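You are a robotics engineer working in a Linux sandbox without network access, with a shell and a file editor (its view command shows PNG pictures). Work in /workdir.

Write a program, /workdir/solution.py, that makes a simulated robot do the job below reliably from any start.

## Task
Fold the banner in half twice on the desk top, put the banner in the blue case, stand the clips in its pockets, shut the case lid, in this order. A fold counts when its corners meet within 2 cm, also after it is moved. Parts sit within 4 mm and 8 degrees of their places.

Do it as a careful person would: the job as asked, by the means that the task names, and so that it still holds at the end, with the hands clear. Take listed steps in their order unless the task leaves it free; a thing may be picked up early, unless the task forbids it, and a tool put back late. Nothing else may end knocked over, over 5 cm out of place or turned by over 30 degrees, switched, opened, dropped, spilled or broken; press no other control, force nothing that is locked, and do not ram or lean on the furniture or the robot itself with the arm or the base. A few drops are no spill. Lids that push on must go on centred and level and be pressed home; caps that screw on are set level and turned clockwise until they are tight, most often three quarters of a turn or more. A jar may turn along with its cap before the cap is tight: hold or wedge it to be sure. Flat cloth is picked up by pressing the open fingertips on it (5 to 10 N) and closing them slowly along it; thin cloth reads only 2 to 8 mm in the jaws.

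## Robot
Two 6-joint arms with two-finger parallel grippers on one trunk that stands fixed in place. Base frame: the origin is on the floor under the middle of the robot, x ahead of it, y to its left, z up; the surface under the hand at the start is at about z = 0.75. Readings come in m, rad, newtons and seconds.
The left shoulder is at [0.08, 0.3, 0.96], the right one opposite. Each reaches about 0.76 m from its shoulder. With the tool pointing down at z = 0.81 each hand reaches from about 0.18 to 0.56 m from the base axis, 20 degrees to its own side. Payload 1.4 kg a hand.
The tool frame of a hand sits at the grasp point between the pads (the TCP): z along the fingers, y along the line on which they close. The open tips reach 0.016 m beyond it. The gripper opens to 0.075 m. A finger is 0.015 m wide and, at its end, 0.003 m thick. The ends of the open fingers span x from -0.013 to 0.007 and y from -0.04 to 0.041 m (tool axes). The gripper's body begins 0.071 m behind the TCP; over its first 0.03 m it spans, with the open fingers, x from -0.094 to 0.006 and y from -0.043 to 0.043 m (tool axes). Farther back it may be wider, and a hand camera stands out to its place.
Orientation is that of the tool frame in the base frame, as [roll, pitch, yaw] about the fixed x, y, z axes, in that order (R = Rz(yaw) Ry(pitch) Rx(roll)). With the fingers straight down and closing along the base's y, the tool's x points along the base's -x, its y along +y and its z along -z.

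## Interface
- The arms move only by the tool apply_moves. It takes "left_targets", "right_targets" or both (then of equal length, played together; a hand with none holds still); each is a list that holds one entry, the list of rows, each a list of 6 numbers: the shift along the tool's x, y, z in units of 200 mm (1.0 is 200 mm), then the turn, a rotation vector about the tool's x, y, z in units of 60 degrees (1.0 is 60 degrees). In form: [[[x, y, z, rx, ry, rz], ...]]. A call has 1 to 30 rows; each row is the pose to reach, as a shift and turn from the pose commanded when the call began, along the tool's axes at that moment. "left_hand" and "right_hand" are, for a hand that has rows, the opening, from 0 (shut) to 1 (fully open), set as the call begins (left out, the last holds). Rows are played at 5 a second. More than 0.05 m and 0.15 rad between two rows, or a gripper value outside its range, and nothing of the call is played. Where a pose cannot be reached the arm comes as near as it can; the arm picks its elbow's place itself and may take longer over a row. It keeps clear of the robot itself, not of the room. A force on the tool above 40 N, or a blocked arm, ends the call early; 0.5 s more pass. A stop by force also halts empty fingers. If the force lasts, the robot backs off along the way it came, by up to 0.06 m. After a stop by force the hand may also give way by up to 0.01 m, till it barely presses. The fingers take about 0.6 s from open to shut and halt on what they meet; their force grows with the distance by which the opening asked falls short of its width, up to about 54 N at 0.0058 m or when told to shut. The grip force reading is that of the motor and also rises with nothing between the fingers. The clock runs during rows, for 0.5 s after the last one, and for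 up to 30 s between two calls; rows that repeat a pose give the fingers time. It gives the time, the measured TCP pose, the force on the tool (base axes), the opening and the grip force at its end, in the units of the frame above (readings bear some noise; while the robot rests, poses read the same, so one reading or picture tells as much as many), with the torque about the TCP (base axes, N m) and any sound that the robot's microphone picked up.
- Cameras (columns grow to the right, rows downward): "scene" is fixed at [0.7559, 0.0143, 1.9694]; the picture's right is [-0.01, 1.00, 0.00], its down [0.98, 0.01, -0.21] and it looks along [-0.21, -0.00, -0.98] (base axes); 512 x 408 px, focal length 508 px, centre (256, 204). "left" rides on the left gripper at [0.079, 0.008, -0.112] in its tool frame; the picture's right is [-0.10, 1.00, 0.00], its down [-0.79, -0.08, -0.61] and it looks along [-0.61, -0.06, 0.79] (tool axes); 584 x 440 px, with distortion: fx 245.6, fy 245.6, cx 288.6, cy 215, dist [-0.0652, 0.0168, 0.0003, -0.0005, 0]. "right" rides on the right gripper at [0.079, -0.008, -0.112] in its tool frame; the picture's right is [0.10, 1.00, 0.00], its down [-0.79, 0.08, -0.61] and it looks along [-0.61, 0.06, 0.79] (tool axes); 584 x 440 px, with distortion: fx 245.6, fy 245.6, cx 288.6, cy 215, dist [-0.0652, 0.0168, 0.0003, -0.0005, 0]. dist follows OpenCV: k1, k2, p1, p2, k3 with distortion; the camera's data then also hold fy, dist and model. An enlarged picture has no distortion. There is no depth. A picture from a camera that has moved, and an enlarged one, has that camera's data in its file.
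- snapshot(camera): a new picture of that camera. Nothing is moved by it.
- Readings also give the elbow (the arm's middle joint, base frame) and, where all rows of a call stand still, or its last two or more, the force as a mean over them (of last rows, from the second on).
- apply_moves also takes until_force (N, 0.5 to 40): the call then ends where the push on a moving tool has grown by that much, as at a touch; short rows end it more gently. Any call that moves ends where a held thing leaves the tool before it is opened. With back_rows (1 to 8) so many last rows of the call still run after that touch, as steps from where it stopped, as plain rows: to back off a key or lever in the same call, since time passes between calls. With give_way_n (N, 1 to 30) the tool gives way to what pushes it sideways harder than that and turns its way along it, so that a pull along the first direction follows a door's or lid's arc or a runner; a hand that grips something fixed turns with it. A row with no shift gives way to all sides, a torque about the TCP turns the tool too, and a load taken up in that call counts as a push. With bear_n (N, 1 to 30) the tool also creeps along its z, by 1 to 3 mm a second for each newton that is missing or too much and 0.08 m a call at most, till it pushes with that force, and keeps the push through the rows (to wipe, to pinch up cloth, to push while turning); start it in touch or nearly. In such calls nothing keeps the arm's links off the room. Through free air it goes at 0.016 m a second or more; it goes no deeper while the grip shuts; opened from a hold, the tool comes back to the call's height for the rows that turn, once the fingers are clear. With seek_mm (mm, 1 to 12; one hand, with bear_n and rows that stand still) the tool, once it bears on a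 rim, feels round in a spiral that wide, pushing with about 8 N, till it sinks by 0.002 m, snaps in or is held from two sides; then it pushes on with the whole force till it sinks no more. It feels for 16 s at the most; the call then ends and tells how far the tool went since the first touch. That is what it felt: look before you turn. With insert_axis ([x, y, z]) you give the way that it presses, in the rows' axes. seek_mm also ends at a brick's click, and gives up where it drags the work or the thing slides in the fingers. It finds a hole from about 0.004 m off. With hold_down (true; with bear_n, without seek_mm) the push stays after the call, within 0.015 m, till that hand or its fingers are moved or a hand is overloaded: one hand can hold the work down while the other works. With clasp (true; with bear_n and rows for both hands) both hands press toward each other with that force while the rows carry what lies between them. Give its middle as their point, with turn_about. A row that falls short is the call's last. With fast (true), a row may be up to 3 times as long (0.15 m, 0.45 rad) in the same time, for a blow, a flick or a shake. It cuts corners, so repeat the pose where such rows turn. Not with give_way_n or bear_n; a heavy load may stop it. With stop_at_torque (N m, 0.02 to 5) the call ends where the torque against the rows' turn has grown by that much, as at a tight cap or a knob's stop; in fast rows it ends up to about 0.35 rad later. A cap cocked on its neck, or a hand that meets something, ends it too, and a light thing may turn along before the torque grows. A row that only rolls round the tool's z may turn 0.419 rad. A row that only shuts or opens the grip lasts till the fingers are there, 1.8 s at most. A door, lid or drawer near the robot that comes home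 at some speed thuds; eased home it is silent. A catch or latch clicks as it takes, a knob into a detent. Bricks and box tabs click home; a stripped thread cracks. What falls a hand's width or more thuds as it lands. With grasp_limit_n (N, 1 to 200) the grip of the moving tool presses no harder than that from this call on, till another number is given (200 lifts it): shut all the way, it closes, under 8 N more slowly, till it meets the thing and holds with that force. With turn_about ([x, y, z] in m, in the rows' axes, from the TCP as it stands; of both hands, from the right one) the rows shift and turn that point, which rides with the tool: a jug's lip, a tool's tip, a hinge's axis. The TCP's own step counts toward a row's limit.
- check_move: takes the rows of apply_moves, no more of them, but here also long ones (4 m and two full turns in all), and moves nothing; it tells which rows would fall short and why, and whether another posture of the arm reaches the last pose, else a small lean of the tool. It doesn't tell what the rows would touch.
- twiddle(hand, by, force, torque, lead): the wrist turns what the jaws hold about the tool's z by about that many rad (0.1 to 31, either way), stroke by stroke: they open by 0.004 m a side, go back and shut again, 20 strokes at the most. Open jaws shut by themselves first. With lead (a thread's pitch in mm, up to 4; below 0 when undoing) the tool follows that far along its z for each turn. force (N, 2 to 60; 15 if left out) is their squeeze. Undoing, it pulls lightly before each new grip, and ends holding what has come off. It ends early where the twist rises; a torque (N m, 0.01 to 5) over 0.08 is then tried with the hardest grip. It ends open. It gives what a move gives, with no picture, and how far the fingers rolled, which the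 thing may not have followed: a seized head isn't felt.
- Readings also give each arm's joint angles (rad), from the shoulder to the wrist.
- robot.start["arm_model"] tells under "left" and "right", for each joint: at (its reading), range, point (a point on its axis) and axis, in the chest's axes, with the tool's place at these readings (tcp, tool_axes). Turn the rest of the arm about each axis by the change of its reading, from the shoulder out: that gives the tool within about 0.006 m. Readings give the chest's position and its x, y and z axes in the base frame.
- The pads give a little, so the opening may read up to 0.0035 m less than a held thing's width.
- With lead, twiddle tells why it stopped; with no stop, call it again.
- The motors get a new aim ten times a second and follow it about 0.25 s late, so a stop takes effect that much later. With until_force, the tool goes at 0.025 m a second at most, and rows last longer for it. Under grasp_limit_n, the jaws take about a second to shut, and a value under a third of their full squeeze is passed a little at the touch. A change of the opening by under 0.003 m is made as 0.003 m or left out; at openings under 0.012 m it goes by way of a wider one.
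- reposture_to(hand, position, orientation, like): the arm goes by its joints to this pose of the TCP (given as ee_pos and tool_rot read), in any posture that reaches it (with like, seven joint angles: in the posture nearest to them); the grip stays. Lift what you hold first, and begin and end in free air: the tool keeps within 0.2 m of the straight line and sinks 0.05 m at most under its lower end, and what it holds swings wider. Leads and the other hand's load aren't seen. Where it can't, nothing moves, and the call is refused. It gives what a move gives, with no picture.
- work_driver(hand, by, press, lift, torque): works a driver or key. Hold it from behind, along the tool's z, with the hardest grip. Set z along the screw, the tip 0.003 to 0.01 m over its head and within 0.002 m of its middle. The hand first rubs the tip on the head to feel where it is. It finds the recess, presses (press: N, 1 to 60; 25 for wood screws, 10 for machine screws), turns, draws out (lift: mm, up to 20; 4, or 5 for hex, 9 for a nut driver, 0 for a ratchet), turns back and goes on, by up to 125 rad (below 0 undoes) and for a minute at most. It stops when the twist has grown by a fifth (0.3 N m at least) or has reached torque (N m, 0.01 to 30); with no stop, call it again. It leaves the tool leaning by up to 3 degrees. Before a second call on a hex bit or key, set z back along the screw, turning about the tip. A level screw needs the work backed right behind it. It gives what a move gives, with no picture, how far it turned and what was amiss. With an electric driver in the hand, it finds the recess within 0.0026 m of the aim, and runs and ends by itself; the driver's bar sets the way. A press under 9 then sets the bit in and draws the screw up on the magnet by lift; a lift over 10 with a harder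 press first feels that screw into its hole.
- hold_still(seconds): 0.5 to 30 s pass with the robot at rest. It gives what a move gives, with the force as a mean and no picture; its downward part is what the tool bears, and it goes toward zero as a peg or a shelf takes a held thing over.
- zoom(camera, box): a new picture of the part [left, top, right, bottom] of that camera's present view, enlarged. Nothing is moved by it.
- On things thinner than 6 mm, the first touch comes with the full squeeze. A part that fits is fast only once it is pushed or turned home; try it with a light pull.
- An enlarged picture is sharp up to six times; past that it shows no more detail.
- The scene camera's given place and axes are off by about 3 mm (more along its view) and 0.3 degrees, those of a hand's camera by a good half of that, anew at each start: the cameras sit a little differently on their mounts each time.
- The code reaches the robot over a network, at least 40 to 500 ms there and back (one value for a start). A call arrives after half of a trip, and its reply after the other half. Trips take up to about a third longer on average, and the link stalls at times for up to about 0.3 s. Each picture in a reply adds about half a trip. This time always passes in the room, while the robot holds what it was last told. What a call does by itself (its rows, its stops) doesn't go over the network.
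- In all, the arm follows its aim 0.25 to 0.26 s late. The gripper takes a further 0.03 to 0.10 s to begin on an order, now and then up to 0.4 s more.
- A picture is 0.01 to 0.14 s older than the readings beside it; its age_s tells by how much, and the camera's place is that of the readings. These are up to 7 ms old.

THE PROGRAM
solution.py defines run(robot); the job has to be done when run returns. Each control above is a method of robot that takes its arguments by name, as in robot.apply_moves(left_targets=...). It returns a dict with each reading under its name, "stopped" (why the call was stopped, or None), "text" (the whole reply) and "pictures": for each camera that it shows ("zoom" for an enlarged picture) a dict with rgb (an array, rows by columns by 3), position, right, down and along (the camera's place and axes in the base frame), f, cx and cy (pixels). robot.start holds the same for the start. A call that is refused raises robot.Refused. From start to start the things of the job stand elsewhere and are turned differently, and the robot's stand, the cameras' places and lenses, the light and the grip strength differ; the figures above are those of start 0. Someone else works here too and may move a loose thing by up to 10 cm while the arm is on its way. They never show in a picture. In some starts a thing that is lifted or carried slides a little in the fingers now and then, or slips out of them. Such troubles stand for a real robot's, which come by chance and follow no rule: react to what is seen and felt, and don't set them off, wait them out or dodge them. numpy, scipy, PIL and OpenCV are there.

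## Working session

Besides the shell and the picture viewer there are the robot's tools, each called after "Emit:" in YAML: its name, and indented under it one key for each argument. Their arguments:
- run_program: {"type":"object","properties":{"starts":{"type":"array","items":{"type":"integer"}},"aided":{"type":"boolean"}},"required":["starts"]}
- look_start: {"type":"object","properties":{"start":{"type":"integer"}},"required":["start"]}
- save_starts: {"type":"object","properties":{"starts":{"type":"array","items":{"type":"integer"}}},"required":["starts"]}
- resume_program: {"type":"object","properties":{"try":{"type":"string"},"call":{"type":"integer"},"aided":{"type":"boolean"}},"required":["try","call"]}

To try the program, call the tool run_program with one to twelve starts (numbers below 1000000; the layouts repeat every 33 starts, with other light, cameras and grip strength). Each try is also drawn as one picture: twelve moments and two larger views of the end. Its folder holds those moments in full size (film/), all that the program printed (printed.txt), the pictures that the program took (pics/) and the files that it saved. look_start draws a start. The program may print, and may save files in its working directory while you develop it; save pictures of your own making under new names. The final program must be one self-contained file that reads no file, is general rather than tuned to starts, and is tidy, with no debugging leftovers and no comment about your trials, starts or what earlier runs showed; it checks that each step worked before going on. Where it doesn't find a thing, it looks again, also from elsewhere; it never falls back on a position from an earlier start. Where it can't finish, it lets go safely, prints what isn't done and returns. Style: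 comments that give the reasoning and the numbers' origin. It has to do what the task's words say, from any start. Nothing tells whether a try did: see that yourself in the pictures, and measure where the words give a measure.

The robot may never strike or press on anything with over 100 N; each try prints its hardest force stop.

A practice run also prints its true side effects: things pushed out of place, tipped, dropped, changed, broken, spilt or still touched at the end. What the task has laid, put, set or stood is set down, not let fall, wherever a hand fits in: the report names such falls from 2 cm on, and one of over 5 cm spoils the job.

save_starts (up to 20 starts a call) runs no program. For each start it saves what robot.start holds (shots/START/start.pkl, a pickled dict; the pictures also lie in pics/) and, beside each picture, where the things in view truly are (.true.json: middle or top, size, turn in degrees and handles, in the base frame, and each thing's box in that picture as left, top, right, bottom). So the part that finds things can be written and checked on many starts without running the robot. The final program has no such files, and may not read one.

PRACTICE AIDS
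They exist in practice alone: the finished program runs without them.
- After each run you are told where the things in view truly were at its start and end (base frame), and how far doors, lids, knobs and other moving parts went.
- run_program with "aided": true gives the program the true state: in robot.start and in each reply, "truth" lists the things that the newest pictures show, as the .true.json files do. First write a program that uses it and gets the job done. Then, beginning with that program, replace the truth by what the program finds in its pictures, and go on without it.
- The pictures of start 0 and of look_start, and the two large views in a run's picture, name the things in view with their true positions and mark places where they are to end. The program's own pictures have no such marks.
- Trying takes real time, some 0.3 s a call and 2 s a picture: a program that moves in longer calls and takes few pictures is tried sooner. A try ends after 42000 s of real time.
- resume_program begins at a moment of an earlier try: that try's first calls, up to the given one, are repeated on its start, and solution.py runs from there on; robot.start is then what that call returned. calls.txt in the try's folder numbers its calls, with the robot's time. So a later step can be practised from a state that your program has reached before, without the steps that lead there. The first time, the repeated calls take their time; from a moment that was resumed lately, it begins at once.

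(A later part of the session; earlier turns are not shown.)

```bash
cd /workdir && cat src/10_motion.py src/48_crew.py
```

```text
from copy import copy
from functools import lru_cache
from itertools import chain, islice, product

import numpy as np
import cv2
from scipy import ndimage
from scipy.optimize import least_squares
from scipy.spatial.transform import Rotation

# ---------------------------------------------------------------------------------------------
# Geometry of the arms
# ---------------------------------------------------------------------------------------------

HANDS = ("left", "right")
SIDE = {"left": 1.0, "right": -1.0}
OTHER = {"left": "right", "right": "left"}
DESK_Z = 0.75
TIP = 0.016  # the fingertips reach this far beyond the TCP
FULL_GAP = 0.075
ROW_TIME, LONGEST_ROW = 0.2, 0.11
UP = np.array([0.0, 0.0, 1.0])
POINTING_DOWN = np.diag([-1.0, 1.0, -1.0])

# Link sizes and joint ranges, read off robot.start["arm_model"].
ARM_ROOT = {hand: np.array([0.06, 0.3 * SIDE[hand]]) for hand in HANDS}
SHOULDER_OUT, SHOULDER_Z = 0.02, 0.96
UPPER_ARM, FOREARM, WRIST_LINK, ELBOW_ZERO = 0.264, 0.2523, 0.074, 0.240
WRIST_TO_TCP = np.array([0.0437, 0.0, 0.1664])
JOINT_LOW = np.array([-2.58, -1.536, 0.30, -1.536, -1.536, -2.059])
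JOINT_HIGH = np.array([2.58, 2.059, 3.054, 1.536, 1.536, 2.059])
MOST_TWIST = 1.92  # of the hand's yaw from the arm's own direction: the last joint's range, less a margin
# Friction stops each joint short of its command; this is four fifths of that angle, so as not to overshoot.
JOINT_DRAG = np.radians([0.25, 1.0, 0.8, 0.6, 0.35, 0.6])
# Spheres (x, y, z, radius in the tool's axes) round wrist, gripper, fingers and camera, sized from pictures.
HAND_SPHERES = np.array([[-0.044, 0, -0.166, 0.045], [-0.044, 0, -0.115, 0.052], [-0.04, 0.035, -0.07, 0.035],
                         [-0.04, -0.035, -0.07, 0.035], [-0.02, 0.035, -0.03, 0.022], [-0.02, -0.035, -0.03, 0.022],
                         [-0.003, 0.025, 0.004, 0.012], [-0.003, -0.025, 0.004, 0.012], [0.035, 0, -0.125, 0.022],
                         [0.079, 0, -0.112, 0.025]])
# The robot refuses poses that it reckons too near to itself; these margins cover how its reckoning differs from the spheres.
ARM_ROOM, TRUNK_ROOM = 0.02, 0.015


class Trouble(Exception):
    """A step failed in a way that the program cannot mend."""


def unit(v):
    return np.asarray(v, float) / (np.linalg.norm(v) + 1e-12)


def norm(v):
    return float(np.linalg.norm(v))


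def wrap(angle, period=2 * np.pi):
    return (angle + period / 2) % period - period / 2


def bearing(v):
    return float(np.arctan2(v[1], v[0]))


def heading(angle):
    return np.array([np.cos(angle), np.sin(angle)])


def across(v):
    """The plane vector v turned a quarter turn to the left."""
    return np.array([-v[1], v[0]])


def at(xy, height):
    """The point this high above the desk."""
    return np.array([xy[0], xy[1], DESK_Z + height])


def turn(rotvec):
    return cv2.Rodrigues(np.asarray(rotvec, float))[0]


def yawed(yaw):
    return turn(UP * yaw)


def turn_between(a, b):
    """Rotation vector, in base axes, that takes orientation a to b."""
    return Rotation.from_matrix(b @ a.T).as_rotvec()


def tool(yaw, tilt=0.0, toward=None):
    """Fingers down, closing across the direction yaw, then swung out by tilt toward a bearing."""
    toward = yaw if toward is None else toward
    axis = np.array([np.sin(toward), -np.cos(toward), 0.0])
    return turn(axis * tilt) @ turn(UP * yaw) @ POINTING_DOWN


def outward(hand, point):
    """The bearing of a point as seen from the arm's first joint."""
    return bearing(np.asarray(point)[:2] - ARM_ROOT[hand])


def joints_for(hand, position, axes):
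    """Inverse kinematics: the six joint angles, and by how far (m) the pose is beyond the stretched arm."""
    wrist = position - axes @ WRIST_TO_TCP
    swing = outward(hand, wrist)
    local = turn(-UP * swing) @ axes
    sideways = np.arcsin(np.clip(local[1, 2], -1, 1))
    pitch = np.arctan2(local[0, 2], local[2, 2]) % (2 * np.pi)
    roll = bearing(((turn([0, pitch, 0]) @ turn([-sideways, 0, 0])).T @ local)[:, 0])
    out = norm(wrist[:2] - ARM_ROOT[hand]) - SHOULDER_OUT - WRIST_LINK * np.sin(pitch)
    up = wrist[2] - SHOULDER_Z - WRIST_LINK * np.cos(pitch)
    span = np.hypot(out, up)
    bend = np.arccos(np.clip((span**2 - UPPER_ARM**2 - FOREARM**2) / (2 * UPPER_ARM * FOREARM), -1, 1))
    shoulder = np.arctan2(out, up) - np.arctan2(FOREARM * np.sin(bend), UPPER_ARM + FOREARM * np.cos(bend))
    elbow = bend + ELBOW_ZERO
    joints = np.array([swing, shoulder, elbow, wrap(pitch - shoulder - elbow), sideways, roll])
    return joints, max(0.0, span - UPPER_ARM - FOREARM)


def pose_for(hand, joints):
    """Forward kinematics."""
    swing, shoulder, elbow, wrist, sideways, roll = joints
    slopes = np.array([shoulder, shoulder + elbow - ELBOW_ZERO, shoulder + elbow + wrist])
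    links = np.array([UPPER_ARM, FOREARM, WRIST_LINK])
    centre = np.append(ARM_ROOT[hand] + heading(swing) * (SHOULDER_OUT + links @ np.sin(slopes)),
                       SHOULDER_Z + links @ np.cos(slopes))
    axes = turn(UP * swing) @ turn([0, slopes[2], 0]) @ turn([-sideways, 0, 0]) @ turn(UP * roll)
    return centre + axes @ WRIST_TO_TCP, axes


def jacobian(hand, joints):
    """Shift and turn of the tool (rows) for each joint (columns)."""
    position, axes = pose_for(hand, joints)
    nudged = [pose_for(hand, joints + 1e-5 * step) for step in np.eye(6)]
    return np.array([np.append(p - position, turn_between(axes, r)) for p, r in nudged]).T / 1e-5


def joint_room(hand, position, axes):
    """How far (rad) the joint nearest to a limit stays from it at this pose; below 0 if out of reach."""
    joints, beyond = joints_for(hand, position, axes)
    return float(np.minimum(joints - JOINT_LOW, JOINT_HIGH - joints).min()) - 10 * beyond


def blend(a, b, share):
    return a[0] + (b[0] - a[0]) * share, turn(turn_between(a[1], b[1]) * share) @ a[1]


def stride(a, b):
    """The distance between two poses; as in a row's limits, 3 rad count as a metre."""
    return max(norm(b[0] - a[0]), norm(turn_between(a[1], b[1])) / 3)


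def within_reach(hand, pose):
    """The pose, with the fingers swung outward as far as it takes to keep the joints off their limits."""
    point, axes = pose
    pivot = np.append(-across(heading(outward(hand, point))), 0)
    best, most = pose, -np.inf
    for tilt in np.arange(0, 1.2, 0.03):
        leaning = turn(pivot * tilt) @ axes
        room = joint_room(hand, point, leaning)
        if room > 0.05:
            return point, leaning
        if room > most + 0.01:
            best, most = (point, leaning), room
    return best


def swung(hand, a, b, share):
    """A pose between a and b on an arc round the arm's root, on which no joint turns the long way round."""
    polar = [np.array([outward(hand, p), norm(p[:2] - ARM_ROOT[hand]), p[2]]) for p, _ in (a, b)]
    swing, radius, z = polar[0] + share * (polar[1] - polar[0])
    joints = [joints_for(hand, *pose)[0] for pose in (a, b)]
    axes = pose_for(hand, joints[0] + share * (joints[1] - joints[0]))[1]
    return np.append(ARM_ROOT[hand] + radius * heading(swing), z), axes


def arm_spheres(hand, pose):
    """Middles and radii of spheres that hold the arm from the middle of the upper arm on."""
    point, axes = pose
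    swing, shoulder, elbow, wrist = joints_for(hand, point, axes)[0][:4]

    def along(slope):
        return np.append(np.sin(slope) * heading(swing), np.cos(slope))

    joint = np.append(ARM_ROOT[hand] + SHOULDER_OUT * heading(swing), SHOULDER_Z) + UPPER_ARM * along(shoulder)
    forearm = joint + np.outer(np.linspace(0, FOREARM, 5), along(shoulder + elbow - ELBOW_ZERO))
    motor = point - axes @ WRIST_TO_TCP + 0.055 * along(shoulder + elbow + wrist - np.pi / 2)
    middles = np.vstack([forearm, motor, point + HAND_SPHERES[:, :3] @ axes.T, joint - 0.1 * along(shoulder)])
    return middles, np.concatenate([[0.065] + [0.05] * 4, [0.042], HAND_SPHERES[:, 3], [0.045]])


def between_arms(poses):
    """How far the two arms stay from each other."""
    (left, left_radii), (right, right_radii) = (arm_spheres(hand, poses[hand]) for hand in HANDS)
    return float((np.linalg.norm(left[:, None] - right, axis=-1) - left_radii[:, None] - right_radii).min())


def off_trunk(hand, pose):
    """How far the hand stays from the beam that carries the arms, whose size is that which check_move keeps off."""
    middles, radii = arm_spheres(hand, pose)
    return float((np.linalg.norm(np.maximum(np.abs(middles) - [0.166, 0.44, 0.871], 0), axis=1) - radii).min())


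def yaw_of(axes):
    """The yaw that tool() was given, for a tool that leans by less than a quarter turn."""
    lean = np.cross(axes[:, 2], -UP)
    return bearing(turn(unit(lean) * np.arccos(np.clip(-axes[2, 2], -1, 1))) @ -axes[:, 0])


def upright(hand, point, yaw=None, room=0.15):
    """The pose at a point with the fingers as near to vertical as the reach allows."""
    point, out = np.array(point, float), outward(hand, point)
    yaw = out if yaw is None else out + np.clip(wrap(yaw - out), -1.8, 1.8)
    poses = [(point, tool(yaw, tilt, out)) for tilt in np.arange(0, 1.6, 0.04)]
    rooms = [min(joint_room(hand, *pose), room) for pose in poses]
    return poses[int(np.argmax(rooms))]


def fingertips(pose):
    return pose[0] + TIP * pose[1][:, 2]


def fingertips_at(hand, point, axes):
    """The pose with the fingertips at a point, its axes turned and swung outward no more than the joints require."""
    out = outward(hand, point)
    twist = wrap(yaw_of(axes) - out)
    axes = yawed(np.clip(twist, -MOST_TWIST, MOST_TWIST) - twist) @ axes
    best, most = None, -np.inf
    for tilt in np.arange(0, 1.6, 0.04):
        leaning = turn(np.append(-across(heading(out)), 0) * tilt) @ axes
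        pose = point - TIP * leaning[:, 2], leaning
        room = joint_room(hand, *pose)
        if room > 0.11:
            return pose
        if room > most + 0.01:
            best, most = pose, room
    return best


def both_at(places, axes):
    """Poses for both hands' fingertips at these places, leaning apart as far as the arms need room."""
    pivot = np.append(across(unit((places["left"] - places["right"])[:2])), 0)
    best, most = None, -np.inf
    for lean in np.arange(0, 0.71, 0.1):
        poses = {hand: fingertips_at(hand, places[hand], turn(pivot * lean * SIDE[hand]) @ axes[hand]) for hand in HANDS}
        room = between_arms(poses)
        if room > ARM_ROOM:
            return poses
        if room > most:
            best, most = poses, room
    return best


class Arms:
    """Moves the hands to true poses in the base frame, making up for the joints' zero errors and friction."""

    def __init__(self, robot):
        self.robot = robot
        self.state = robot.start
        self.zero_error = {hand: np.zeros(6) for hand in HANDS}
        self.sent, self.aim, self.lead = {}, {}, {}
        self.clicks, self.adrift = 0, set()
        for hand in HANDS:
            self.take_reading_as_aim(hand)

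    def reading(self, hand):
        axes = Rotation.from_euler("xyz", self.state[hand + "_tool_rot"]).as_matrix()
        return np.array(self.state[hand + "_ee_pos"]), axes

    def joints(self, hand):
        return joints_for(hand, *self.reading(hand))[0] + self.zero_error[hand]

    def pose(self, hand):
        return pose_for(hand, self.joints(hand))

    def gap(self, hand):
        return self.state[hand + "_finger_gap"]

    def set_zero_error(self, hand, zero_error):
        self.aim[hand] = pose_for(hand, joints_for(hand, *self.aim[hand])[0] + zero_error - self.zero_error[hand])
        self.zero_error[hand] = zero_error

    def take_reading_as_aim(self, hand):
        self.sent[hand], self.aim[hand], self.lead[hand] = self.reading(hand), self.pose(hand), np.zeros(6)

    def regain(self, hand):
        """Rows count from the commanded pose, which is unknown after a row fell short: this sets it anew, in free air."""
        if hand in self.adrift:
            point, axes = self.sent[hand]
            self.state = self.robot.reposture_to(hand=hand, position=point.tolist(), like=list(self.state[hand + "_joint angles"]),
                                                 orientation=Rotation.from_matrix(axes).as_euler("xyz").tolist())
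            self.adrift.remove(hand)

    def _commands(self, hand, poses):
        """The poses to ask for: each joint's command leads by its drag in the direction in which it moves."""
        commands, before = [], joints_for(hand, *self.aim[hand])[0]
        for pose in poses:
            joints, lead = joints_for(hand, *pose)[0], self.lead[hand]
            self.lead[hand] = np.clip(lead + 3 * (joints - before), np.minimum(lead, -JOINT_DRAG), np.maximum(lead, JOINT_DRAG))
            commands.append(pose_for(hand, np.clip(joints + self.lead[hand] - self.zero_error[hand], JOINT_LOW, JOINT_HIGH)))
            before = joints
        return commands

    def _play(self, rows, gaps=None, **options):
        """One call of apply_moves. Returns why it ended early, if it did."""
        commands = {hand: self._commands(hand, poses) for hand, poses in rows.items()}
        for hand, poses in commands.items():
            origin, axes = self.sent[hand]
            options[hand + "_targets"] = [[
                (axes.T @ (p - origin) / 0.2).tolist() + (axes.T @ turn_between(axes, r) / (np.pi / 3)).tolist()
                for p, r in poses]]
            if max(map(stride, [self.sent[hand]] + poses, poses)) > 0.049:
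                options["fast"] = True
        for hand, gap in (gaps or {}).items():
            options[hand + "_hand"] = float(np.clip(gap / FULL_GAP, 0, 1))
        self.state = self.robot.apply_moves(**options)
        self.clicks += "click" in self.state["text"]
        stopped = self.state["stopped"]
        if "out of reach" in self.state["text"]:
            stopped = "a row fell short"
            self.adrift |= set(rows)
        for hand, poses in rows.items():
            if stopped:
                self.take_reading_as_aim(hand)
            else:
                self.sent[hand], self.aim[hand] = commands[hand][-1], poses[-1]
        return stopped

    def follow(self, paths, speed=0.2, gaps=None, wait=0, **options):
        """Move the hands in step through their waypoints; speed is in m/s, or a list with one for each leg."""
        legs = len(next(iter(paths.values())))
        rows = {hand: [] for hand in paths}
        for leg, pace in enumerate(np.broadcast_to(speed, legs)):
            ends = {hand: (path[leg - 1] if leg else self.aim[hand], path[leg]) for hand, path in paths.items()}
            count = max(1, int(np.ceil(max(stride(*pair) for pair in ends.values()) / (ROW_TIME * pace))))
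            shares = np.arange(1, count + 1) / count
            if leg == legs - 1 and pace > 0.15:
                shares = np.insert(shares, -1, 1 - 0.25 / count)  # a gentle stop, as the wrist trails
            for hand, pair in ends.items():
                rows[hand] += [within_reach(hand, blend(*pair, share)) for share in shares]
        return self.play(rows, gaps, wait, **options)

    def play(self, rows, gaps=None, wait=0, **options):
        """Any number of rows; a hand that has fewer waits for the other."""
        count = max(map(len, rows.values())) + wait
        steps = {hand: [self.aim[hand]] for hand in rows}
        for index in range(count):
            ends = {hand: (steps[hand][-1], poses[min(index, len(poses) - 1)]) for hand, poses in rows.items()}
            parts = 1 + int(max(stride(*pair) for pair in ends.values()) / LONGEST_ROW)
            for hand, pair in ends.items():
                steps[hand] += [blend(*pair, part / parts) for part in range(1, parts + 1)]
        for first in range(1, len(next(iter(steps.values()))), 30):
            stopped = self._play({hand: poses[first:first + 30] for hand, poses in steps.items()}, gaps, **options)
            if stopped:
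                return stopped
        return None

    def go(self, hand, *waypoints, gap=None, **options):
        return self.follow({hand: list(waypoints)}, gaps=None if gap is None else {hand: gap}, **options)

    def grip(self, gaps, **options):
        return self.play({hand: [self.aim[hand]] for hand in gaps}, gaps, **options)

    def settle(self, hands, tolerance=0.001, tries=4):
        """Nudge the joints' commands till the hands, which must be free of contact, rest at their aims."""
        for _ in range(tries):
            off = [hand for hand in hands if stride(self.pose(hand), self.aim[hand]) > tolerance]
            if not off:
                return
            for hand in off:
                miss = joints_for(hand, *self.aim[hand])[0] - self.joints(hand)
                way = np.sign(miss)
                # A joint sticks till its command is a whole drag ahead; what it already has of that counts.
                lead = way * np.maximum(way * (self.lead[hand] + miss), 0.8 * JOINT_DRAG)
                self.lead[hand] = np.where(np.abs(miss) > 0.001, lead, self.lead[hand])
            self.play({hand: [self.aim[hand]] for hand in off})
# ---------------------------------------------------------------------------------------------
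# Getting about
# ---------------------------------------------------------------------------------------------

TRAVEL_HEIGHT = 0.14  # of the TCP, clear of the case's walls, the clips and the crumpled banner


def raised(pose, by):
    return pose[0] + UP * by, pose[1]


class Crew:
    """Arms and eyes together: what every step of the job builds on."""

    def __init__(self, arms, eyes):
        self.arms, self.eyes = arms, eyes

    @property
    def case(self):
        return self.eyes.case

    @property
    def edge(self):
        """The desk's near edge, which the case stands a little way behind."""
        return self.eyes.first_case.place[0] - 0.175

    def route(self, hand, goal, height, pace):
        """Rows to a goal: up, round and down, drawn back toward the robot as far as the open lid requires."""
        start = self.arms.aim[hand]

        def aloft(pose, back):
            point = np.append(pose[0][:2], max(pose[0][2], DESK_Z + height))
            if back == 0:
                return within_reach(hand, (point, pose[1]))
            out = point[:2] - ARM_ROOT[hand]
            point[:2] -= unit(out) * np.clip(norm(out) - 0.28, 0, back)
            return upright(hand, point, yaw_of(pose[1]))

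        def leg(a, b, speed, between=blend):
            count = int(np.ceil(stride(a, b) / (ROW_TIME * min(speed, pace)) - 0.01))
            return [within_reach(hand, between(a, b, step / count)) for step in range(1, count + 1)]

        best, most = None, -np.inf
        enough = min(0.035, *(self.case.clearance(hand, pose, walls=False) - 0.003 for pose in (start, goal)))
        for back in (0, 0.06, 0.12, 0.2, 0.3):
            corners = [start, aloft(start, 0), aloft(start, back), aloft(goal, back), aloft(goal, 0), goal]
            # The arm trails its rows and so cuts corners, which matters most on the way up and down.
            rows = leg(*corners[0:2], 0.22) + leg(*corners[1:3], 0.3)
            rows += leg(*corners[2:4], 0.42, lambda a, b, share: swung(hand, a, b, share))
            rows += leg(*corners[3:5], 0.3) + leg(*corners[4:6], 0.18) + [within_reach(hand, goal)]
            room = min(self.case.clearance(hand, pose, walls=False) for pose in rows)
            if room > most:
                best, most = rows, room
            if room >= enough:
                break
        if most < 0.015: log('TIGHT ROUTE', hand, round(most, 3), round(enough, 3))
        return best

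    def travel(self, goals, gaps=None, height=TRAVEL_HEIGHT, wait=0, pace=0.5):
        rows = {hand: self.route(hand, goal, height, pace) for hand, goal in goals.items()}
        return self.arms.play(self.in_turn(rows) if len(rows) == 2 else rows, gaps, wait)

    def in_turn(self, rows):
        """Both hands' rows, with one hand setting off later if the arms would otherwise meet on the way."""
        def room(rows):
            count = max(map(len, rows.values()))
            return min(between_arms({hand: poses[min(k, len(poses) - 1)] for hand, poses in rows.items()}) for k in range(count))

        orders = [{**rows, hand: [self.arms.aim[hand]] * delay + rows[hand]} for delay in (0, 3, 6, 12, 24) for hand in HANDS]
        return max(orders, key=lambda order: round(min(room(order), ARM_ROOM + 0.01), 2))

    def park(self, hands=HANDS):
        """Draw the hands back; should that be stopped, they go one by one."""
        for group in [hands] + [[hand] for hand in 2 * tuple(hands)]:
            away = {hand: PARKED[hand] for hand in group if stride(self.arms.aim[hand], PARKED[hand]) > 0.01}
            if away:
                self.travel(away)
        for hand in hands:
            if stride(self.arms.aim[hand], PARKED[hand]) > 0.01:
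                raise Trouble(f"the {hand} arm is blocked")
            self.arms.regain(hand)

    def other_views(self):
        """Pictures of the desk from the hands, for what the scene camera doesn't show. They start and end parked."""
        for hand, ys in (("left", (0.55, 0.25)), ("right", (-0.4, -0.1))):
            for y in ys:
                self.arms.go(hand, looking_pose(hand, at([0.25, y], 0.28), at([0.48, y], 0)), speed=0.3, wait=1)
                camera = self.eyes.from_hand(hand)
                self.arms.go(hand, PARKED[hand], speed=0.3)
                yield camera

    def locate_case(self):
        """Find the case: where it was, else anywhere, else with the hands' cameras."""
        eyes = self.eyes
        if self.case and eyes.check_case(self.case):
            return
        if not (eyes.find_case(eyes.scene()) or any(map(eyes.find_case, self.other_views()))):
            raise Trouble("the open case is not to be seen")
```

```bash
cd /workdir && cat src/50_cloth.py src/55_spread.py
```

```text
# ---------------------------------------------------------------------------------------------
# Handling cloth
# ---------------------------------------------------------------------------------------------

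PINCH_DEPTH = 0.02  # the arm gives about 0.4 N for each millimetre, so this presses with some 8 N
LAYER = 0.002  # what each layer adds to a stack's height
HANG_BACK = 0.065  # the banner hangs this far before the place to which its lower edge is drawn
# Kinds of pinch: the angles from a tip's inward direction at which the fingers may close, how far they may be off, the opening.
# A small pinch aslant of the edges can leave a corner creased over, so such a pinch is made large.
ROUGH = ((0.0,), 0.95, 0.07)
SPIKE = ((np.pi / 2,), 0.6, 0.06)
EDGEWISE = ((-np.pi / 4, np.pi / 4), 0.2, 0.055)
SCOOP = ((0.0,), 0.0, 0.07)
GATHER = ((np.pi / 2,), 0.2, 0.055)


class Pinch:
    """A way for a hand to pinch the cloth at a tip of its outline.

    One fingertip stands on the cloth, the other on the desk just outside it. The hand follows inward as they close,
    so the first stays where it is and the second pushes all layers up between them.
    Closing across a tip, the hand stays where it is.
    """

    def __init__(self, hand, tip, yaw, tilt, opening, stack):
        self.hand, self.tip, self.yaw, self.tilt, self.opening, self.stack = hand, tip, yaw, tilt, opening, stack
        closing = across(heading(yaw))
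        self.closing = closing if closing @ tip.inward >= 0 else -closing
        straight = self.closing @ tip.inward
        self.scoop = min(1.0, np.sqrt(2) * straight)
        # The fingers' middle keeps 16 mm inside an edge along which they close, the outer one 7 mm outside the one it pushes.
        aside = min(0.016 / np.sin(tip.angle / 2), 0.036) * (tip.inward - straight * self.closing)
        self.inset = self.scoop * (opening / 2 - 0.007) * self.closing + aside
        self.sweep = self.scoop * opening / 2 * self.closing
        self.cost, self.slip = 0.0, np.zeros(2)

    @property
    def anchor(self):
        """The place on the cloth that the fingertips hold."""
        return self.tip.place + self.inset + self.sweep + self.slip

    def keep_behind(self, edge):
        """Move in so that no finger goes over the desk's edge, where it would catch. Returns by how much."""
        short = max(0.0, edge + 0.015 + abs(self.closing[0]) * self.opening / 2 - self.tip.place[0] - self.inset[0])
        self.inset = self.inset + [short, 0]
        return short

    def pose(self, rise, shift=(0, 0), shut=0.0):
        """The pose with the fingertips this far above the desk, once the fingers have shut by that share."""
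        # The inner fingertip stands higher by the stack, so that the outer one stays on the desk under all layers.
        lean = self.scoop * self.stack / max(self.opening * (1 - shut), 0.02)
        axes = turn(np.append(-across(self.closing), 0) * lean) @ tool(self.yaw, self.tilt)
        return at(self.tip.place + self.inset + shift + shut * self.sweep, rise) - TIP * axes[:, 2], axes


class Lane:
    """A strip of the desk along which the banner is drawn out; its trailing edge comes to rest at the origin."""

    def __init__(self, origin, slant, cost=0.0):
        self.origin, self.slant, self.cost = np.array(origin), slant, cost
        self.ahead, self.left = heading(slant), across(heading(slant))

    @classmethod
    def behind(cls, tips):
        """The lane that starts at an end of the banner, given as its left and right tip."""
        return cls((tips[0].place + tips[1].place) / 2, bearing(tips[0].place - tips[1].place) - np.pi / 2)

    def point(self, ahead, left=0.0):
        return self.origin + ahead * self.ahead + left * self.left

    def local(self, way):
        return np.array([way @ self.ahead, way @ self.left])

    def corner(self, ahead, left):
        """The corner there of a rectangle that lies in the lane from its origin on."""
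        return Tip.square(self.point(ahead, left), (-1 if ahead else 1) * self.ahead - np.sign(left) * self.left)


class Grasp:
    """Both hands holding the banner: their axes in a lane along x, how far left of its middle each is, the cloth's drop."""

    def __init__(self, axes, lefts, drop):
        self.axes, self.lefts, self.drop = axes, lefts, drop

    @classmethod
    def of(cls, pinches, length):
        """The grasp that keeps these pinches as they are to the cloth, which is this long behind their tips."""
        end = Lane.behind([p.tip for p in pinches])
        holds = {p.hand: end.local(p.anchor - end.origin) for p in pinches}
        return cls({p.hand: tool(p.yaw - end.slant, p.tilt) for p in pinches},
                   {hand: left - 0.001 * SIDE[hand] for hand, (_, left) in holds.items()},
                   length - np.mean([ahead for ahead, _ in holds.values()]))

    def turned(self, slant):
        return {hand: yawed(slant) @ axes for hand, axes in self.axes.items()}

    def poses(self, lane, ahead, height):
        return both_at({hand: at(lane.point(ahead, left), height) for hand, left in self.lefts.items()}, self.turned(lane.slant))

    def grazing(self):
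        """Ahead and height from the hang on: the lower edge grazes the desk, so it trails instead of tucking under."""
        return [(-HANG_BACK, self.drop + 0.03), (-0.015, self.drop - 0.02), (0.125, self.drop - 0.1)]


class ClothPlanner(Crew):
    """Chooses pinches and lanes that the arms can manage. Costs count roughly in radians of awkwardness."""

    def pinch_choices(self, hand, tip, kind=None, layers=1):
        """The pinches that the arm can make at a tip, best first. A narrow tip is simply taken between the fingers."""
        askews, slack, opening = kind or (ROUGH if tip.angle > np.radians(50) else SPIKE)
        out, choices = outward(hand, tip.place), []
        offs = np.linspace(-slack, slack, 2 * round(slack / 0.2) + 1)
        for askew, off, side in product(askews, offs, (-1, 1)):
            yaw = out + wrap(bearing(tip.inward) + askew + off + side * np.pi / 2 - out)
            for tilt in (0, 0.15, 0.3, 0.45, 0.6, 0.75, -0.2, -0.4) if abs(yaw - out) < JOINT_HIGH[5] else ():
                pinch = Pinch(hand, tip, yaw, tilt, opening, layers * LAYER)
                pinch.cost = abs(off) / (slack + 0.1) + 0.2 * abs(yaw - out) + 2 * abs(tilt) + 40 * pinch.keep_behind(self.edge)
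                if self.can_make(pinch):
                    choices.append(pinch)
        return sorted(choices, key=lambda pinch: pinch.cost)

    def can_make(self, pinch):
        hand, down = pinch.hand, pinch.pose(0)
        return (all(joint_room(hand, *pose) > 0.08 for pose in (pinch.pose(-0.015, shut=1), pinch.pose(0.04), down))
                and off_trunk(hand, pinch.pose(-PINCH_DEPTH)) > TRUNK_ROOM - 0.005 and self.case.clearance(hand, down) > 0.01
                and min(self.case.clearance(hand, pose, walls=False) for pose in (down, pinch.pose(0.1))) > 0.03)

    def pairs(self, tips, kind=None, layers=1):
        """The two hands' pinches at these tips that leave room between the arms, best first, one for each pair of yaws."""
        choices, yaws = [self.pinch_choices(hand, tip, kind, layers) for hand, tip in zip(HANDS, tips)], set()
        for pair in sorted(product(*choices), key=pinching_cost)[:1500]:
            if (pair[0].yaw, pair[1].yaw) not in yaws and all(
                    between_arms({p.hand: p.pose(rise, shut=shut) for p in pair}) > ARM_ROOM for rise, shut in ((0, 1), (0.05, 0))):
                yaws.add((pair[0].yaw, pair[1].yaw))
                yield pair

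    def best_pair(self, ends, kind=None, layers=1):
        """The best pinches at any of these pairs of tips, or None."""
        return min((pair for tips in ends for pair in islice(self.pairs(tips, kind, layers), 1)), key=pinching_cost, default=None)

    def lanes(self, width, depth, slants, rest=0.07):
        """Lanes between the case and the row of clips for a cloth this large; rest is its distance from the desk's edge."""
        beside, lanes = self.case.place[1] + CASE_HALF, []
        for slant in slants:
            spots = np.array([Lane([0, 0], slant).point(*spot) for spot in product((0, depth), (-width / 2, width / 2))])
            for apart in np.arange(0.04, max(0.59 - np.ptp(spots[:, 1]), 0.05), 0.03):
                # Nearer to the robot than 0.3 m, the hands' cameras would meet its beam.
                origin = [max(self.edge + rest, 0.3), beside + apart] - spots.min(0)
                lanes.append(Lane(origin, slant, 12 * max(0.0, 0.1 - apart) + 0.2 * abs(slant)))
        return sorted(lanes, key=lambda lane: lane.cost)

    def strain(self, grasp, lane, ahead, height):
        """What a station costs: much where room is lacking, and a little where the hands have to leave the grasp's axes."""
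        poses = grasp.poses(lane, ahead, height)
        lacks, bent = [ARM_ROOM - between_arms(poses)], 0.0
        for hand, axes in grasp.turned(lane.slant).items():
            pose = poses[hand]
            lacks += [TRUNK_ROOM - off_trunk(hand, pose), 0.1 * (0.05 - joint_room(hand, *pose)),
                      0.03 - self.case.clearance(hand, pose, walls=False), 0.015 - self.case.clearance(hand, pose)]
            bent += norm(turn_between(pose[1], axes))
        return 200 * np.maximum(lacks, 0).sum() + bent * (1.5 if height < 0.03 else 0.2)

    def best_lane(self, grasp, lanes, stations, onward, least=np.inf):
        """The cheapest lane, or None if none costs under least, and its cost; onward tells that of the next step there."""
        best = None
        for lane in lanes:
            cost = lane.cost
            for station in stations:
                cost += self.strain(grasp, lane, *station) if cost < least else 0
            cost += onward(lane) if cost < least else 0
            if cost < least:
                best, least = lane, cost
        return best, least


def pinching_cost(pinches):
    return sum(pinch.cost for pinch in pinches) if pinches else 10.0


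class ClothHands(ClothPlanner):
    """The moves that spreading, folding and stowing have in common."""

    def holds(self, hand, least=0.0004):
        """Shut on nothing the jaws read up to 1 mm, mostly 0; a layer adds about 0.8 mm."""
        return least < self.arms.gap(hand) < 0.025

    def look(self):
        self.park()
        views = map(self.eyes.banner, chain([None], self.other_views()))
        view = next((view for view in views if view.found), None)
        if view is None:
            raise Trouble("the banner is not to be seen on the desk")
        dbg_view(view, self)
        return view

    def pinch(self, pinches, flat=False):
        """Make these pinches; one that comes up empty is made once more, larger. Returns whether all hold.

        On flat cloth the hand's own camera finds the corner anew.
        """
        arms, open_hands = self.arms, list(pinches)
        if self.travel({p.hand: p.pose(0.04) for p in pinches}, {p.hand: p.opening for p in pinches}, 0.12, wait=1):
            return False
        for _ in range(2):
            for p in open_hands if flat else ():
                corner = self.eyes.banner_near(p.hand, p.tip.place, p.stack).corner(p.tip, 0.025)
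                dbg_corner(p.tip, corner, p.hand)
                p.tip = corner or p.tip
            if self._press_and_close(open_hands):
                return False
            open_hands = [p for p in open_hands if not self.holds(p.hand, 0.0011)]
            if not open_hands:
                return True
            for p in open_hands:
                vars(p).update(vars(Pinch(p.hand, p.tip, p.yaw, p.tilt, min(p.opening + 0.015, FULL_GAP), p.stack)))
                p.inset = p.inset + (0 if flat else 0.012) * p.tip.inward
                p.keep_behind(self.edge)
            arms.grip({p.hand: p.opening for p in open_hands})
            arms.follow({p.hand: [p.pose(0.04)] for p in open_hands}, 0.1, wait=1)
        return False

    def _press_and_close(self, pinches):
        """Returns why it was stopped, if it was."""
        arms = self.arms
        stopped = arms.follow({p.hand: [p.pose(0.012)] for p in pinches}, 0.1, wait=1)
        # Going on the same way, the joints keep the same lag, so what is off here can be taken out on the way down.
        shifts = {p.hand: (p.pose(0.012)[0] - arms.pose(p.hand)[0])[:2] for p in pinches}
        stopped = stopped or arms.follow({p.hand: [p.pose(-PINCH_DEPTH, shifts[p.hand])] for p in pinches}, 0.07)
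        if stopped:
            return stopped
        for p in pinches:
            p.slip = (arms.pose(p.hand)[0] - p.pose(0)[0])[:2]
        dbg_pinch(self, pinches, 'press')
        for share in (1 / 3, 2 / 3, 1):
            stopped = stopped or arms.play({p.hand: [p.pose(-PINCH_DEPTH, shifts[p.hand], share)] for p in pinches},
                                           {p.hand: p.opening * (1 - share) for p in pinches}, grasp_limit_n=30)
        dbg_pinch(self, pinches, 'shut')
        arms.follow({p.hand: [p.pose(0.025, shut=1)] for p in pinches}, 0.12, wait=1)
        dbg_pinch(self, pinches, 'up')
        return stopped

    def release(self, ways, opening=0.06):
        """Open the fingers, each hand going its way meanwhile so that the pinched loop can unroll there, and lift them."""
        arms, starts = self.arms, dict(self.arms.aim)
        for share in (0.5, 1):
            # Where the closing line slopes, the hand rises by what the lower finger would sink.
            shifts = {hand: share * opening / 2 * np.append(way, abs(starts[hand][1][2, 1])) for hand, way in ways.items()}
            arms.play({hand: [within_reach(hand, (starts[hand][0] + shift, starts[hand][1]))] for hand, shift in shifts.items()},
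                      dict.fromkeys(ways, share * opening))
        arms.follow({hand: [raised(arms.aim[hand], 0.05)] for hand in ways}, 0.1)

    def let_go(self):
        """Set down what the hands hold, in the middle of the free desk if it hangs from them, and draw them back."""
        arms = self.arms
        holding = [hand for hand in HANDS if self.holds(hand)]
        if any(fingertips(arms.pose(hand))[2] > DESK_Z + 0.045 for hand in holding):
            self.park([hand for hand in HANDS if hand not in holding])
            lane = Lane([max(self.edge + 0.1, 0.32), self.case.place[1] + 0.38], 0.0)
            height = max(arms.aim[hand][0][2] for hand in holding) - DESK_Z
            grasp = Grasp(dict.fromkeys(HANDS, POINTING_DOWN), {hand: 0.11 * SIDE[hand] for hand in HANDS}, height)
            path = [grasp.poses(lane, 0.12 * (1 - share), share * height + 0.015) for share in (0.8, 0.4, 0)]
            arms.follow({hand: [poses[hand] for poses in path] for hand in holding}, 0.2)
        shut = [hand for hand in HANDS if arms.gap(hand) < 0.025 and stride(arms.aim[hand], PARKED[hand]) > 0.01]
        if shut:
            arms.grip(dict.fromkeys(shut, 0.04))
        self.park()

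    def carry(self, stations, speed=0.2, **options):
        """Both hands through a list of pairs of poses. Returns whether both still hold."""
        stopped = self.arms.follow({hand: [station[hand] for station in stations] for hand in HANDS}, speed, **options)
        return not stopped and all(map(self.holds, HANDS))

    def span(self):
        return norm(fingertips(self.arms.pose("left")) - fingertips(self.arms.pose("right")))

    def hang(self, grasp, lane):
        """Lift what both hands hold off the desk, turning the pair to face along the lane. Returns whether they hold."""
        starts = [fingertips(self.arms.aim[hand]) for hand in HANDS]
        middle, slant = (starts[0] + starts[1]) / 2, wrap(bearing(starts[0] - starts[1]) - np.pi / 2)
        goal = at(lane.point(-HANG_BACK, np.mean(list(grasp.lefts.values()))), grasp.drop + 0.06)
        spans = [norm((starts[0] - starts[1])[:2]), grasp.lefts["left"] - grasp.lefts["right"]]
        before = {hand: yawed(-slant) @ self.arms.aim[hand][1] for hand in HANDS}
        stations = []
        for share in np.linspace(0, 1, 7)[1:]:
            # The pair turns before it is high, where the forearms would be in each other's way.
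            turned = min(1.0, 1.5 * share)
            way = Lane((middle + (goal - middle) * share)[:2], slant + (lane.slant - slant) * turned)
            axes = {hand: turn(turn_between(before[hand], grasp.axes[hand]) * turned) @ before[hand] for hand in HANDS}
            lefts = {hand: SIDE[hand] * np.interp(share, [0, 1], spans) / 2 for hand in HANDS}
            stations.append(Grasp(axes, lefts, 0).poses(way, 0, middle[2] - DESK_Z + (goal[2] - middle[2]) * share**0.8))
        return self.carry(stations, 0.25)

    def shake(self, swings):
        """A few jerks make layers that cling to each other fall open."""
        rows = {hand: [within_reach(hand, (self.arms.aim[hand][0] + swing * share, self.arms.aim[hand][1]))
                       for share in (1, 1, 0, 0, 1, 1, 0, 0, 1, 0)] for hand, swing in swings.items()}
        return not self.arms.play(rows, wait=6) and all(map(self.holds, swings))

    def shake_out(self, lane):
        return self.shake({hand: np.append(0.05 * lane.ahead - 0.005 * SIDE[hand] * lane.left, -0.03) for hand in HANDS})
# ---------------------------------------------------------------------------------------------
# Spreading the banner out
# ---------------------------------------------------------------------------------------------

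DIAGONAL = np.hypot(LONG, SHORT)
GRIP_INSET = 0.04  # a roughly pinched corner is held about this far in
DROPS = {SHORT: LONG - GRIP_INSET, LONG: SHORT - GRIP_INSET, DIAGONAL: LONG * SHORT / DIAGONAL}


class Spreader(ClothHands):
    """Opens the heap out: by a corner, then by the diagonal, then by an edge.

    Each time the banner is hung and laid down again, the part that hung lowest lies nearest to the robot, and smooth.
    """

    def take_diagonal(self, view):
        """Hung by a corner, the banner's lowest point is the opposite one: lay that down and take it too."""
        arms = self.arms

        def unlikeness(tip):
            return tip.angle - 5 * norm(tip.place - view.middle)

        tips = sorted(view.tips or [view.tip_toward([-1, 0])], key=unlikeness)
        choices = [choice for tip in tips[:4] for choice in self.pinch_choices("left", tip)[:1]]
        if not choices:
            return self.fetch(view)
        pinch = min(choices, key=lambda choice: 0.3 * choice.cost + unlikeness(choice.tip))
        if not self.pinch([pinch]):
            return False
        x, y = max(self.edge + 0.1, 0.34), max(self.case.place[1] + 0.18, -0.15)
        end = min(y + 0.39, self.case.place[1] + 0.68)
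        path = [((pinch.tip.place + [x, y + 0.2]) / 2, 0.3), ((x, y), 0.51), ((x, y + 0.1), 0.42), ((x, y + 0.27), 0.27), ((x, end), 0.18)]
        path = [fingertips_at("left", at(*station), tool(outward("left", station[0]))) for station in path]
        if arms.go("left", *path[:2], speed=0.3, wait=2) or not self.shake({"left": np.array([0.0, 0.05, -0.06])}):
            return False
        dbg_hung(self, 'single')
        if arms.go("left", *path[2:], speed=0.3) or not self.holds("left"):
            return False
        view = self.eyes.banner()
        dbg_view(view, self)
        if not view.found:
            return False
        choices = self.pinch_choices("right", view.tip_toward(unit(view.middle - path[-1][0][:2]) + [0, -1]))
        return self.pinch_any([choice for choice in choices if all(
            between_arms({"left": arms.aim["left"], "right": choice.pose(rise)}) > ARM_ROOM for rise in (0, 0.1))])

    def pinch_any(self, choices):
        return bool(choices) and self.pinch(choices[:1])

    def fetch(self, view):
        """With no tip in the left hand's reach, draw the banner nearer by any part of it."""
        for hand, toward in product(HANDS, ([-1, 0], [-1, 1], [-1, -1])):
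            if self.pinch_any(self.pinch_choices(hand, view.tip_toward(toward))):
                point = fingertips(self.arms.aim[hand])
                self.arms.go(hand, fingertips_at(hand, point + [0, 0, 0.2], tool(outward(hand, point))))
                break
        return False

    @staticmethod
    def clean_edge(view, lane):
        """The trailing edge's two corners if they are square, a short side apart and joined by a straight outline, or None."""
        edge = Lane.behind([view.tip_toward(side * lane.left - lane.ahead) for side in (1, -1)])
        corners = [view.corner(edge.corner(0, side * SHORT / 2), 0.03) for side in (1, -1)]
        if None in corners:
            return None
        bends = np.abs((view.stretch(corners[0].index, corners[1].index) - corners[0].place) @ edge.ahead).max()
        off = norm(corners[0].place - corners[1].place) - SHORT
        log('edge', mm(corners[0].place), mm(corners[1].place), 'off', mm(off), 'bends', mm(bends), 'missing', mm([c.missing for c in corners]))
        return corners if -0.02 < off < 0.012 and bends < 0.015 and max(corner.missing for corner in corners) < 0.008 else None

    @staticmethod
    def edges_of(view, lane, held):
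        """The pairs of tips that should be ends of a short side, failing that of a long one.

        Laid by its diagonal the banner is two triangles, each with a short side from an end of the diagonal to its apex.
        """
        near = [view.tip_toward(0.5 * side * lane.left - lane.ahead) for side in (1, -1)]
        far = [view.tip_toward(side * lane.left + 0.4 * lane.ahead) for side in (1, -1)]
        edges = [near] if held == SHORT else [(far[0], near[0]), (near[1], far[1])]
        log('edges', [(mm(a.place), mm(b.place), mm(norm(a.place - b.place))) for a, b in edges])
        return ([tips for tips in edges if 0.22 < norm(tips[0].place - tips[1].place) < 0.33]
                or [tips for tips in edges if 0.33 <= norm(tips[0].place - tips[1].place) < 0.43])

    def ease_after(self, held):
        """A function that tells what the next pinches will cost once the banner, held by that length, lies in a lane."""
        def cost(lane):
            if held == SHORT and self.by_middle:
                return pinching_cost(self.best_pair([[Tip.side(lane.point(LONG / 2, side * SHORT / 2), -side * lane.left) for side in (1, -1)]], GATHER))
            if held == SHORT:
                return pinching_cost(self.best_pair([[lane.corner(0, side * SHORT / 2) for side in (1, -1)]], EDGEWISE))
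            apex = 0.07 if held == DIAGONAL else LONG / 2
            ends = [(lane.corner(DROPS[held], held / 2), lane.corner(0, apex)), (lane.corner(0, -apex), lane.corner(DROPS[held], -held / 2))]
            return pinching_cost(self.best_pair(ends, (*ROUGH[:1], 0.4, ROUGH[2])))
        return cost

    def hang_and_lay(self, least):
        """Hang the banner taut, shake it and lay it out. Returns the lane and the length of what was held, or None.

        least is the shortest that this can be.
        """
        arms = self.arms
        slant = bearing(arms.aim["left"][0] - arms.aim["right"][0]) - np.pi / 2
        # Hands that point nearly along their arms take least room; a twisted grip does no harm at this stage.
        axes = {hand: tool(np.clip(wrap(yaw_of(arms.aim[hand][1]) - slant) + 0.4 * SIDE[hand], -0.7, 0.7) - 0.4 * SIDE[hand])
                for hand in HANDS}

        def grasp(span, held=least):
            return Grasp(axes, {hand: SIDE[hand] * span / 2 for hand in HANDS}, DROPS[held])

        span = max(least - 0.17, 0.17)
        lane = Lane([max(self.edge + 0.07, 0.3), max(self.case.place[1] + 0.37, 0.0)], 0.0)
        if not self.hang(grasp(span), lane):
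            return None
        # The arms are soft: where the hands no longer follow, the cloth is taut.
        lags = []
        while span < DIAGONAL - 0.04 and span - self.span() < 0.02:
            span += 0.025
            if not self.carry([grasp(span).poses(lane, -HANG_BACK, DROPS[least] + 0.06)], 0.1):
                return None
            lags.append(span - self.span())
        span = self.span() - 0.008
        held = min(DROPS, key=lambda length: abs(length - 2 * GRIP_INSET - span))
        log('taut', mm(span), 'held', held, 'lags', mm(lags))
        grasp, far = grasp(span, held), min(DROPS[held], 0.3 if self.by_middle else 0.26)
        stations = grasp.grazing() + [(far, max(grasp.drop - far - 0.01, 0.02)), (far, 0.012)]
        lanes = self.lanes(held, far, np.arange(-0.15, 0.5, 0.15), 0.04 if held == DIAGONAL else 0.07)
        lane, cost = self.best_lane(grasp, lanes, [stations[-1], stations[0]], self.ease_after(held))
        log('lane', mm(lane.origin), round(lane.slant, 2), 'cost', round(cost, 1))
        if not (self.carry([grasp.poses(lane, -HANG_BACK, grasp.drop + 0.07)]) and self.shake_out(lane)):
            return None
        dbg_hung(self, 'shaken')
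        if not self.carry([grasp.poses(lane, *station) for station in stations], 0.17):
            return None
        self.release(dict.fromkeys(HANDS, 0.6 * lane.ahead), 0.05)
        return lane, held

    def spread(self, rounds, make_room):
        """Returns the picture and the two near corners once a short side lies smooth there, or None."""
        laid, repeats = None, 0
        for _ in range(rounds):
            if laid is None:
                make_room()
            view, pair = self.look(), None
            if laid and view.area > 0.05 and repeats < 3:
                corners = self.clean_edge(view, laid[0])
                if corners:
                    return view, corners
                pair = self.best_pair(self.edges_of(view, *laid), layers=2)
            repeats = repeats + 1 if pair else 0
            log('ROUND', 'edge' if pair else 'diagonal', laid and laid[1])
            holding = self.pinch(pair) if pair else self.take_diagonal(view)
            # An edge that wasn't got mostly still lies as it did.
            laid = self.hang_and_lay(SHORT if pair else DIAGONAL) if holding else pair and laid
            self.let_go()
        return None
```

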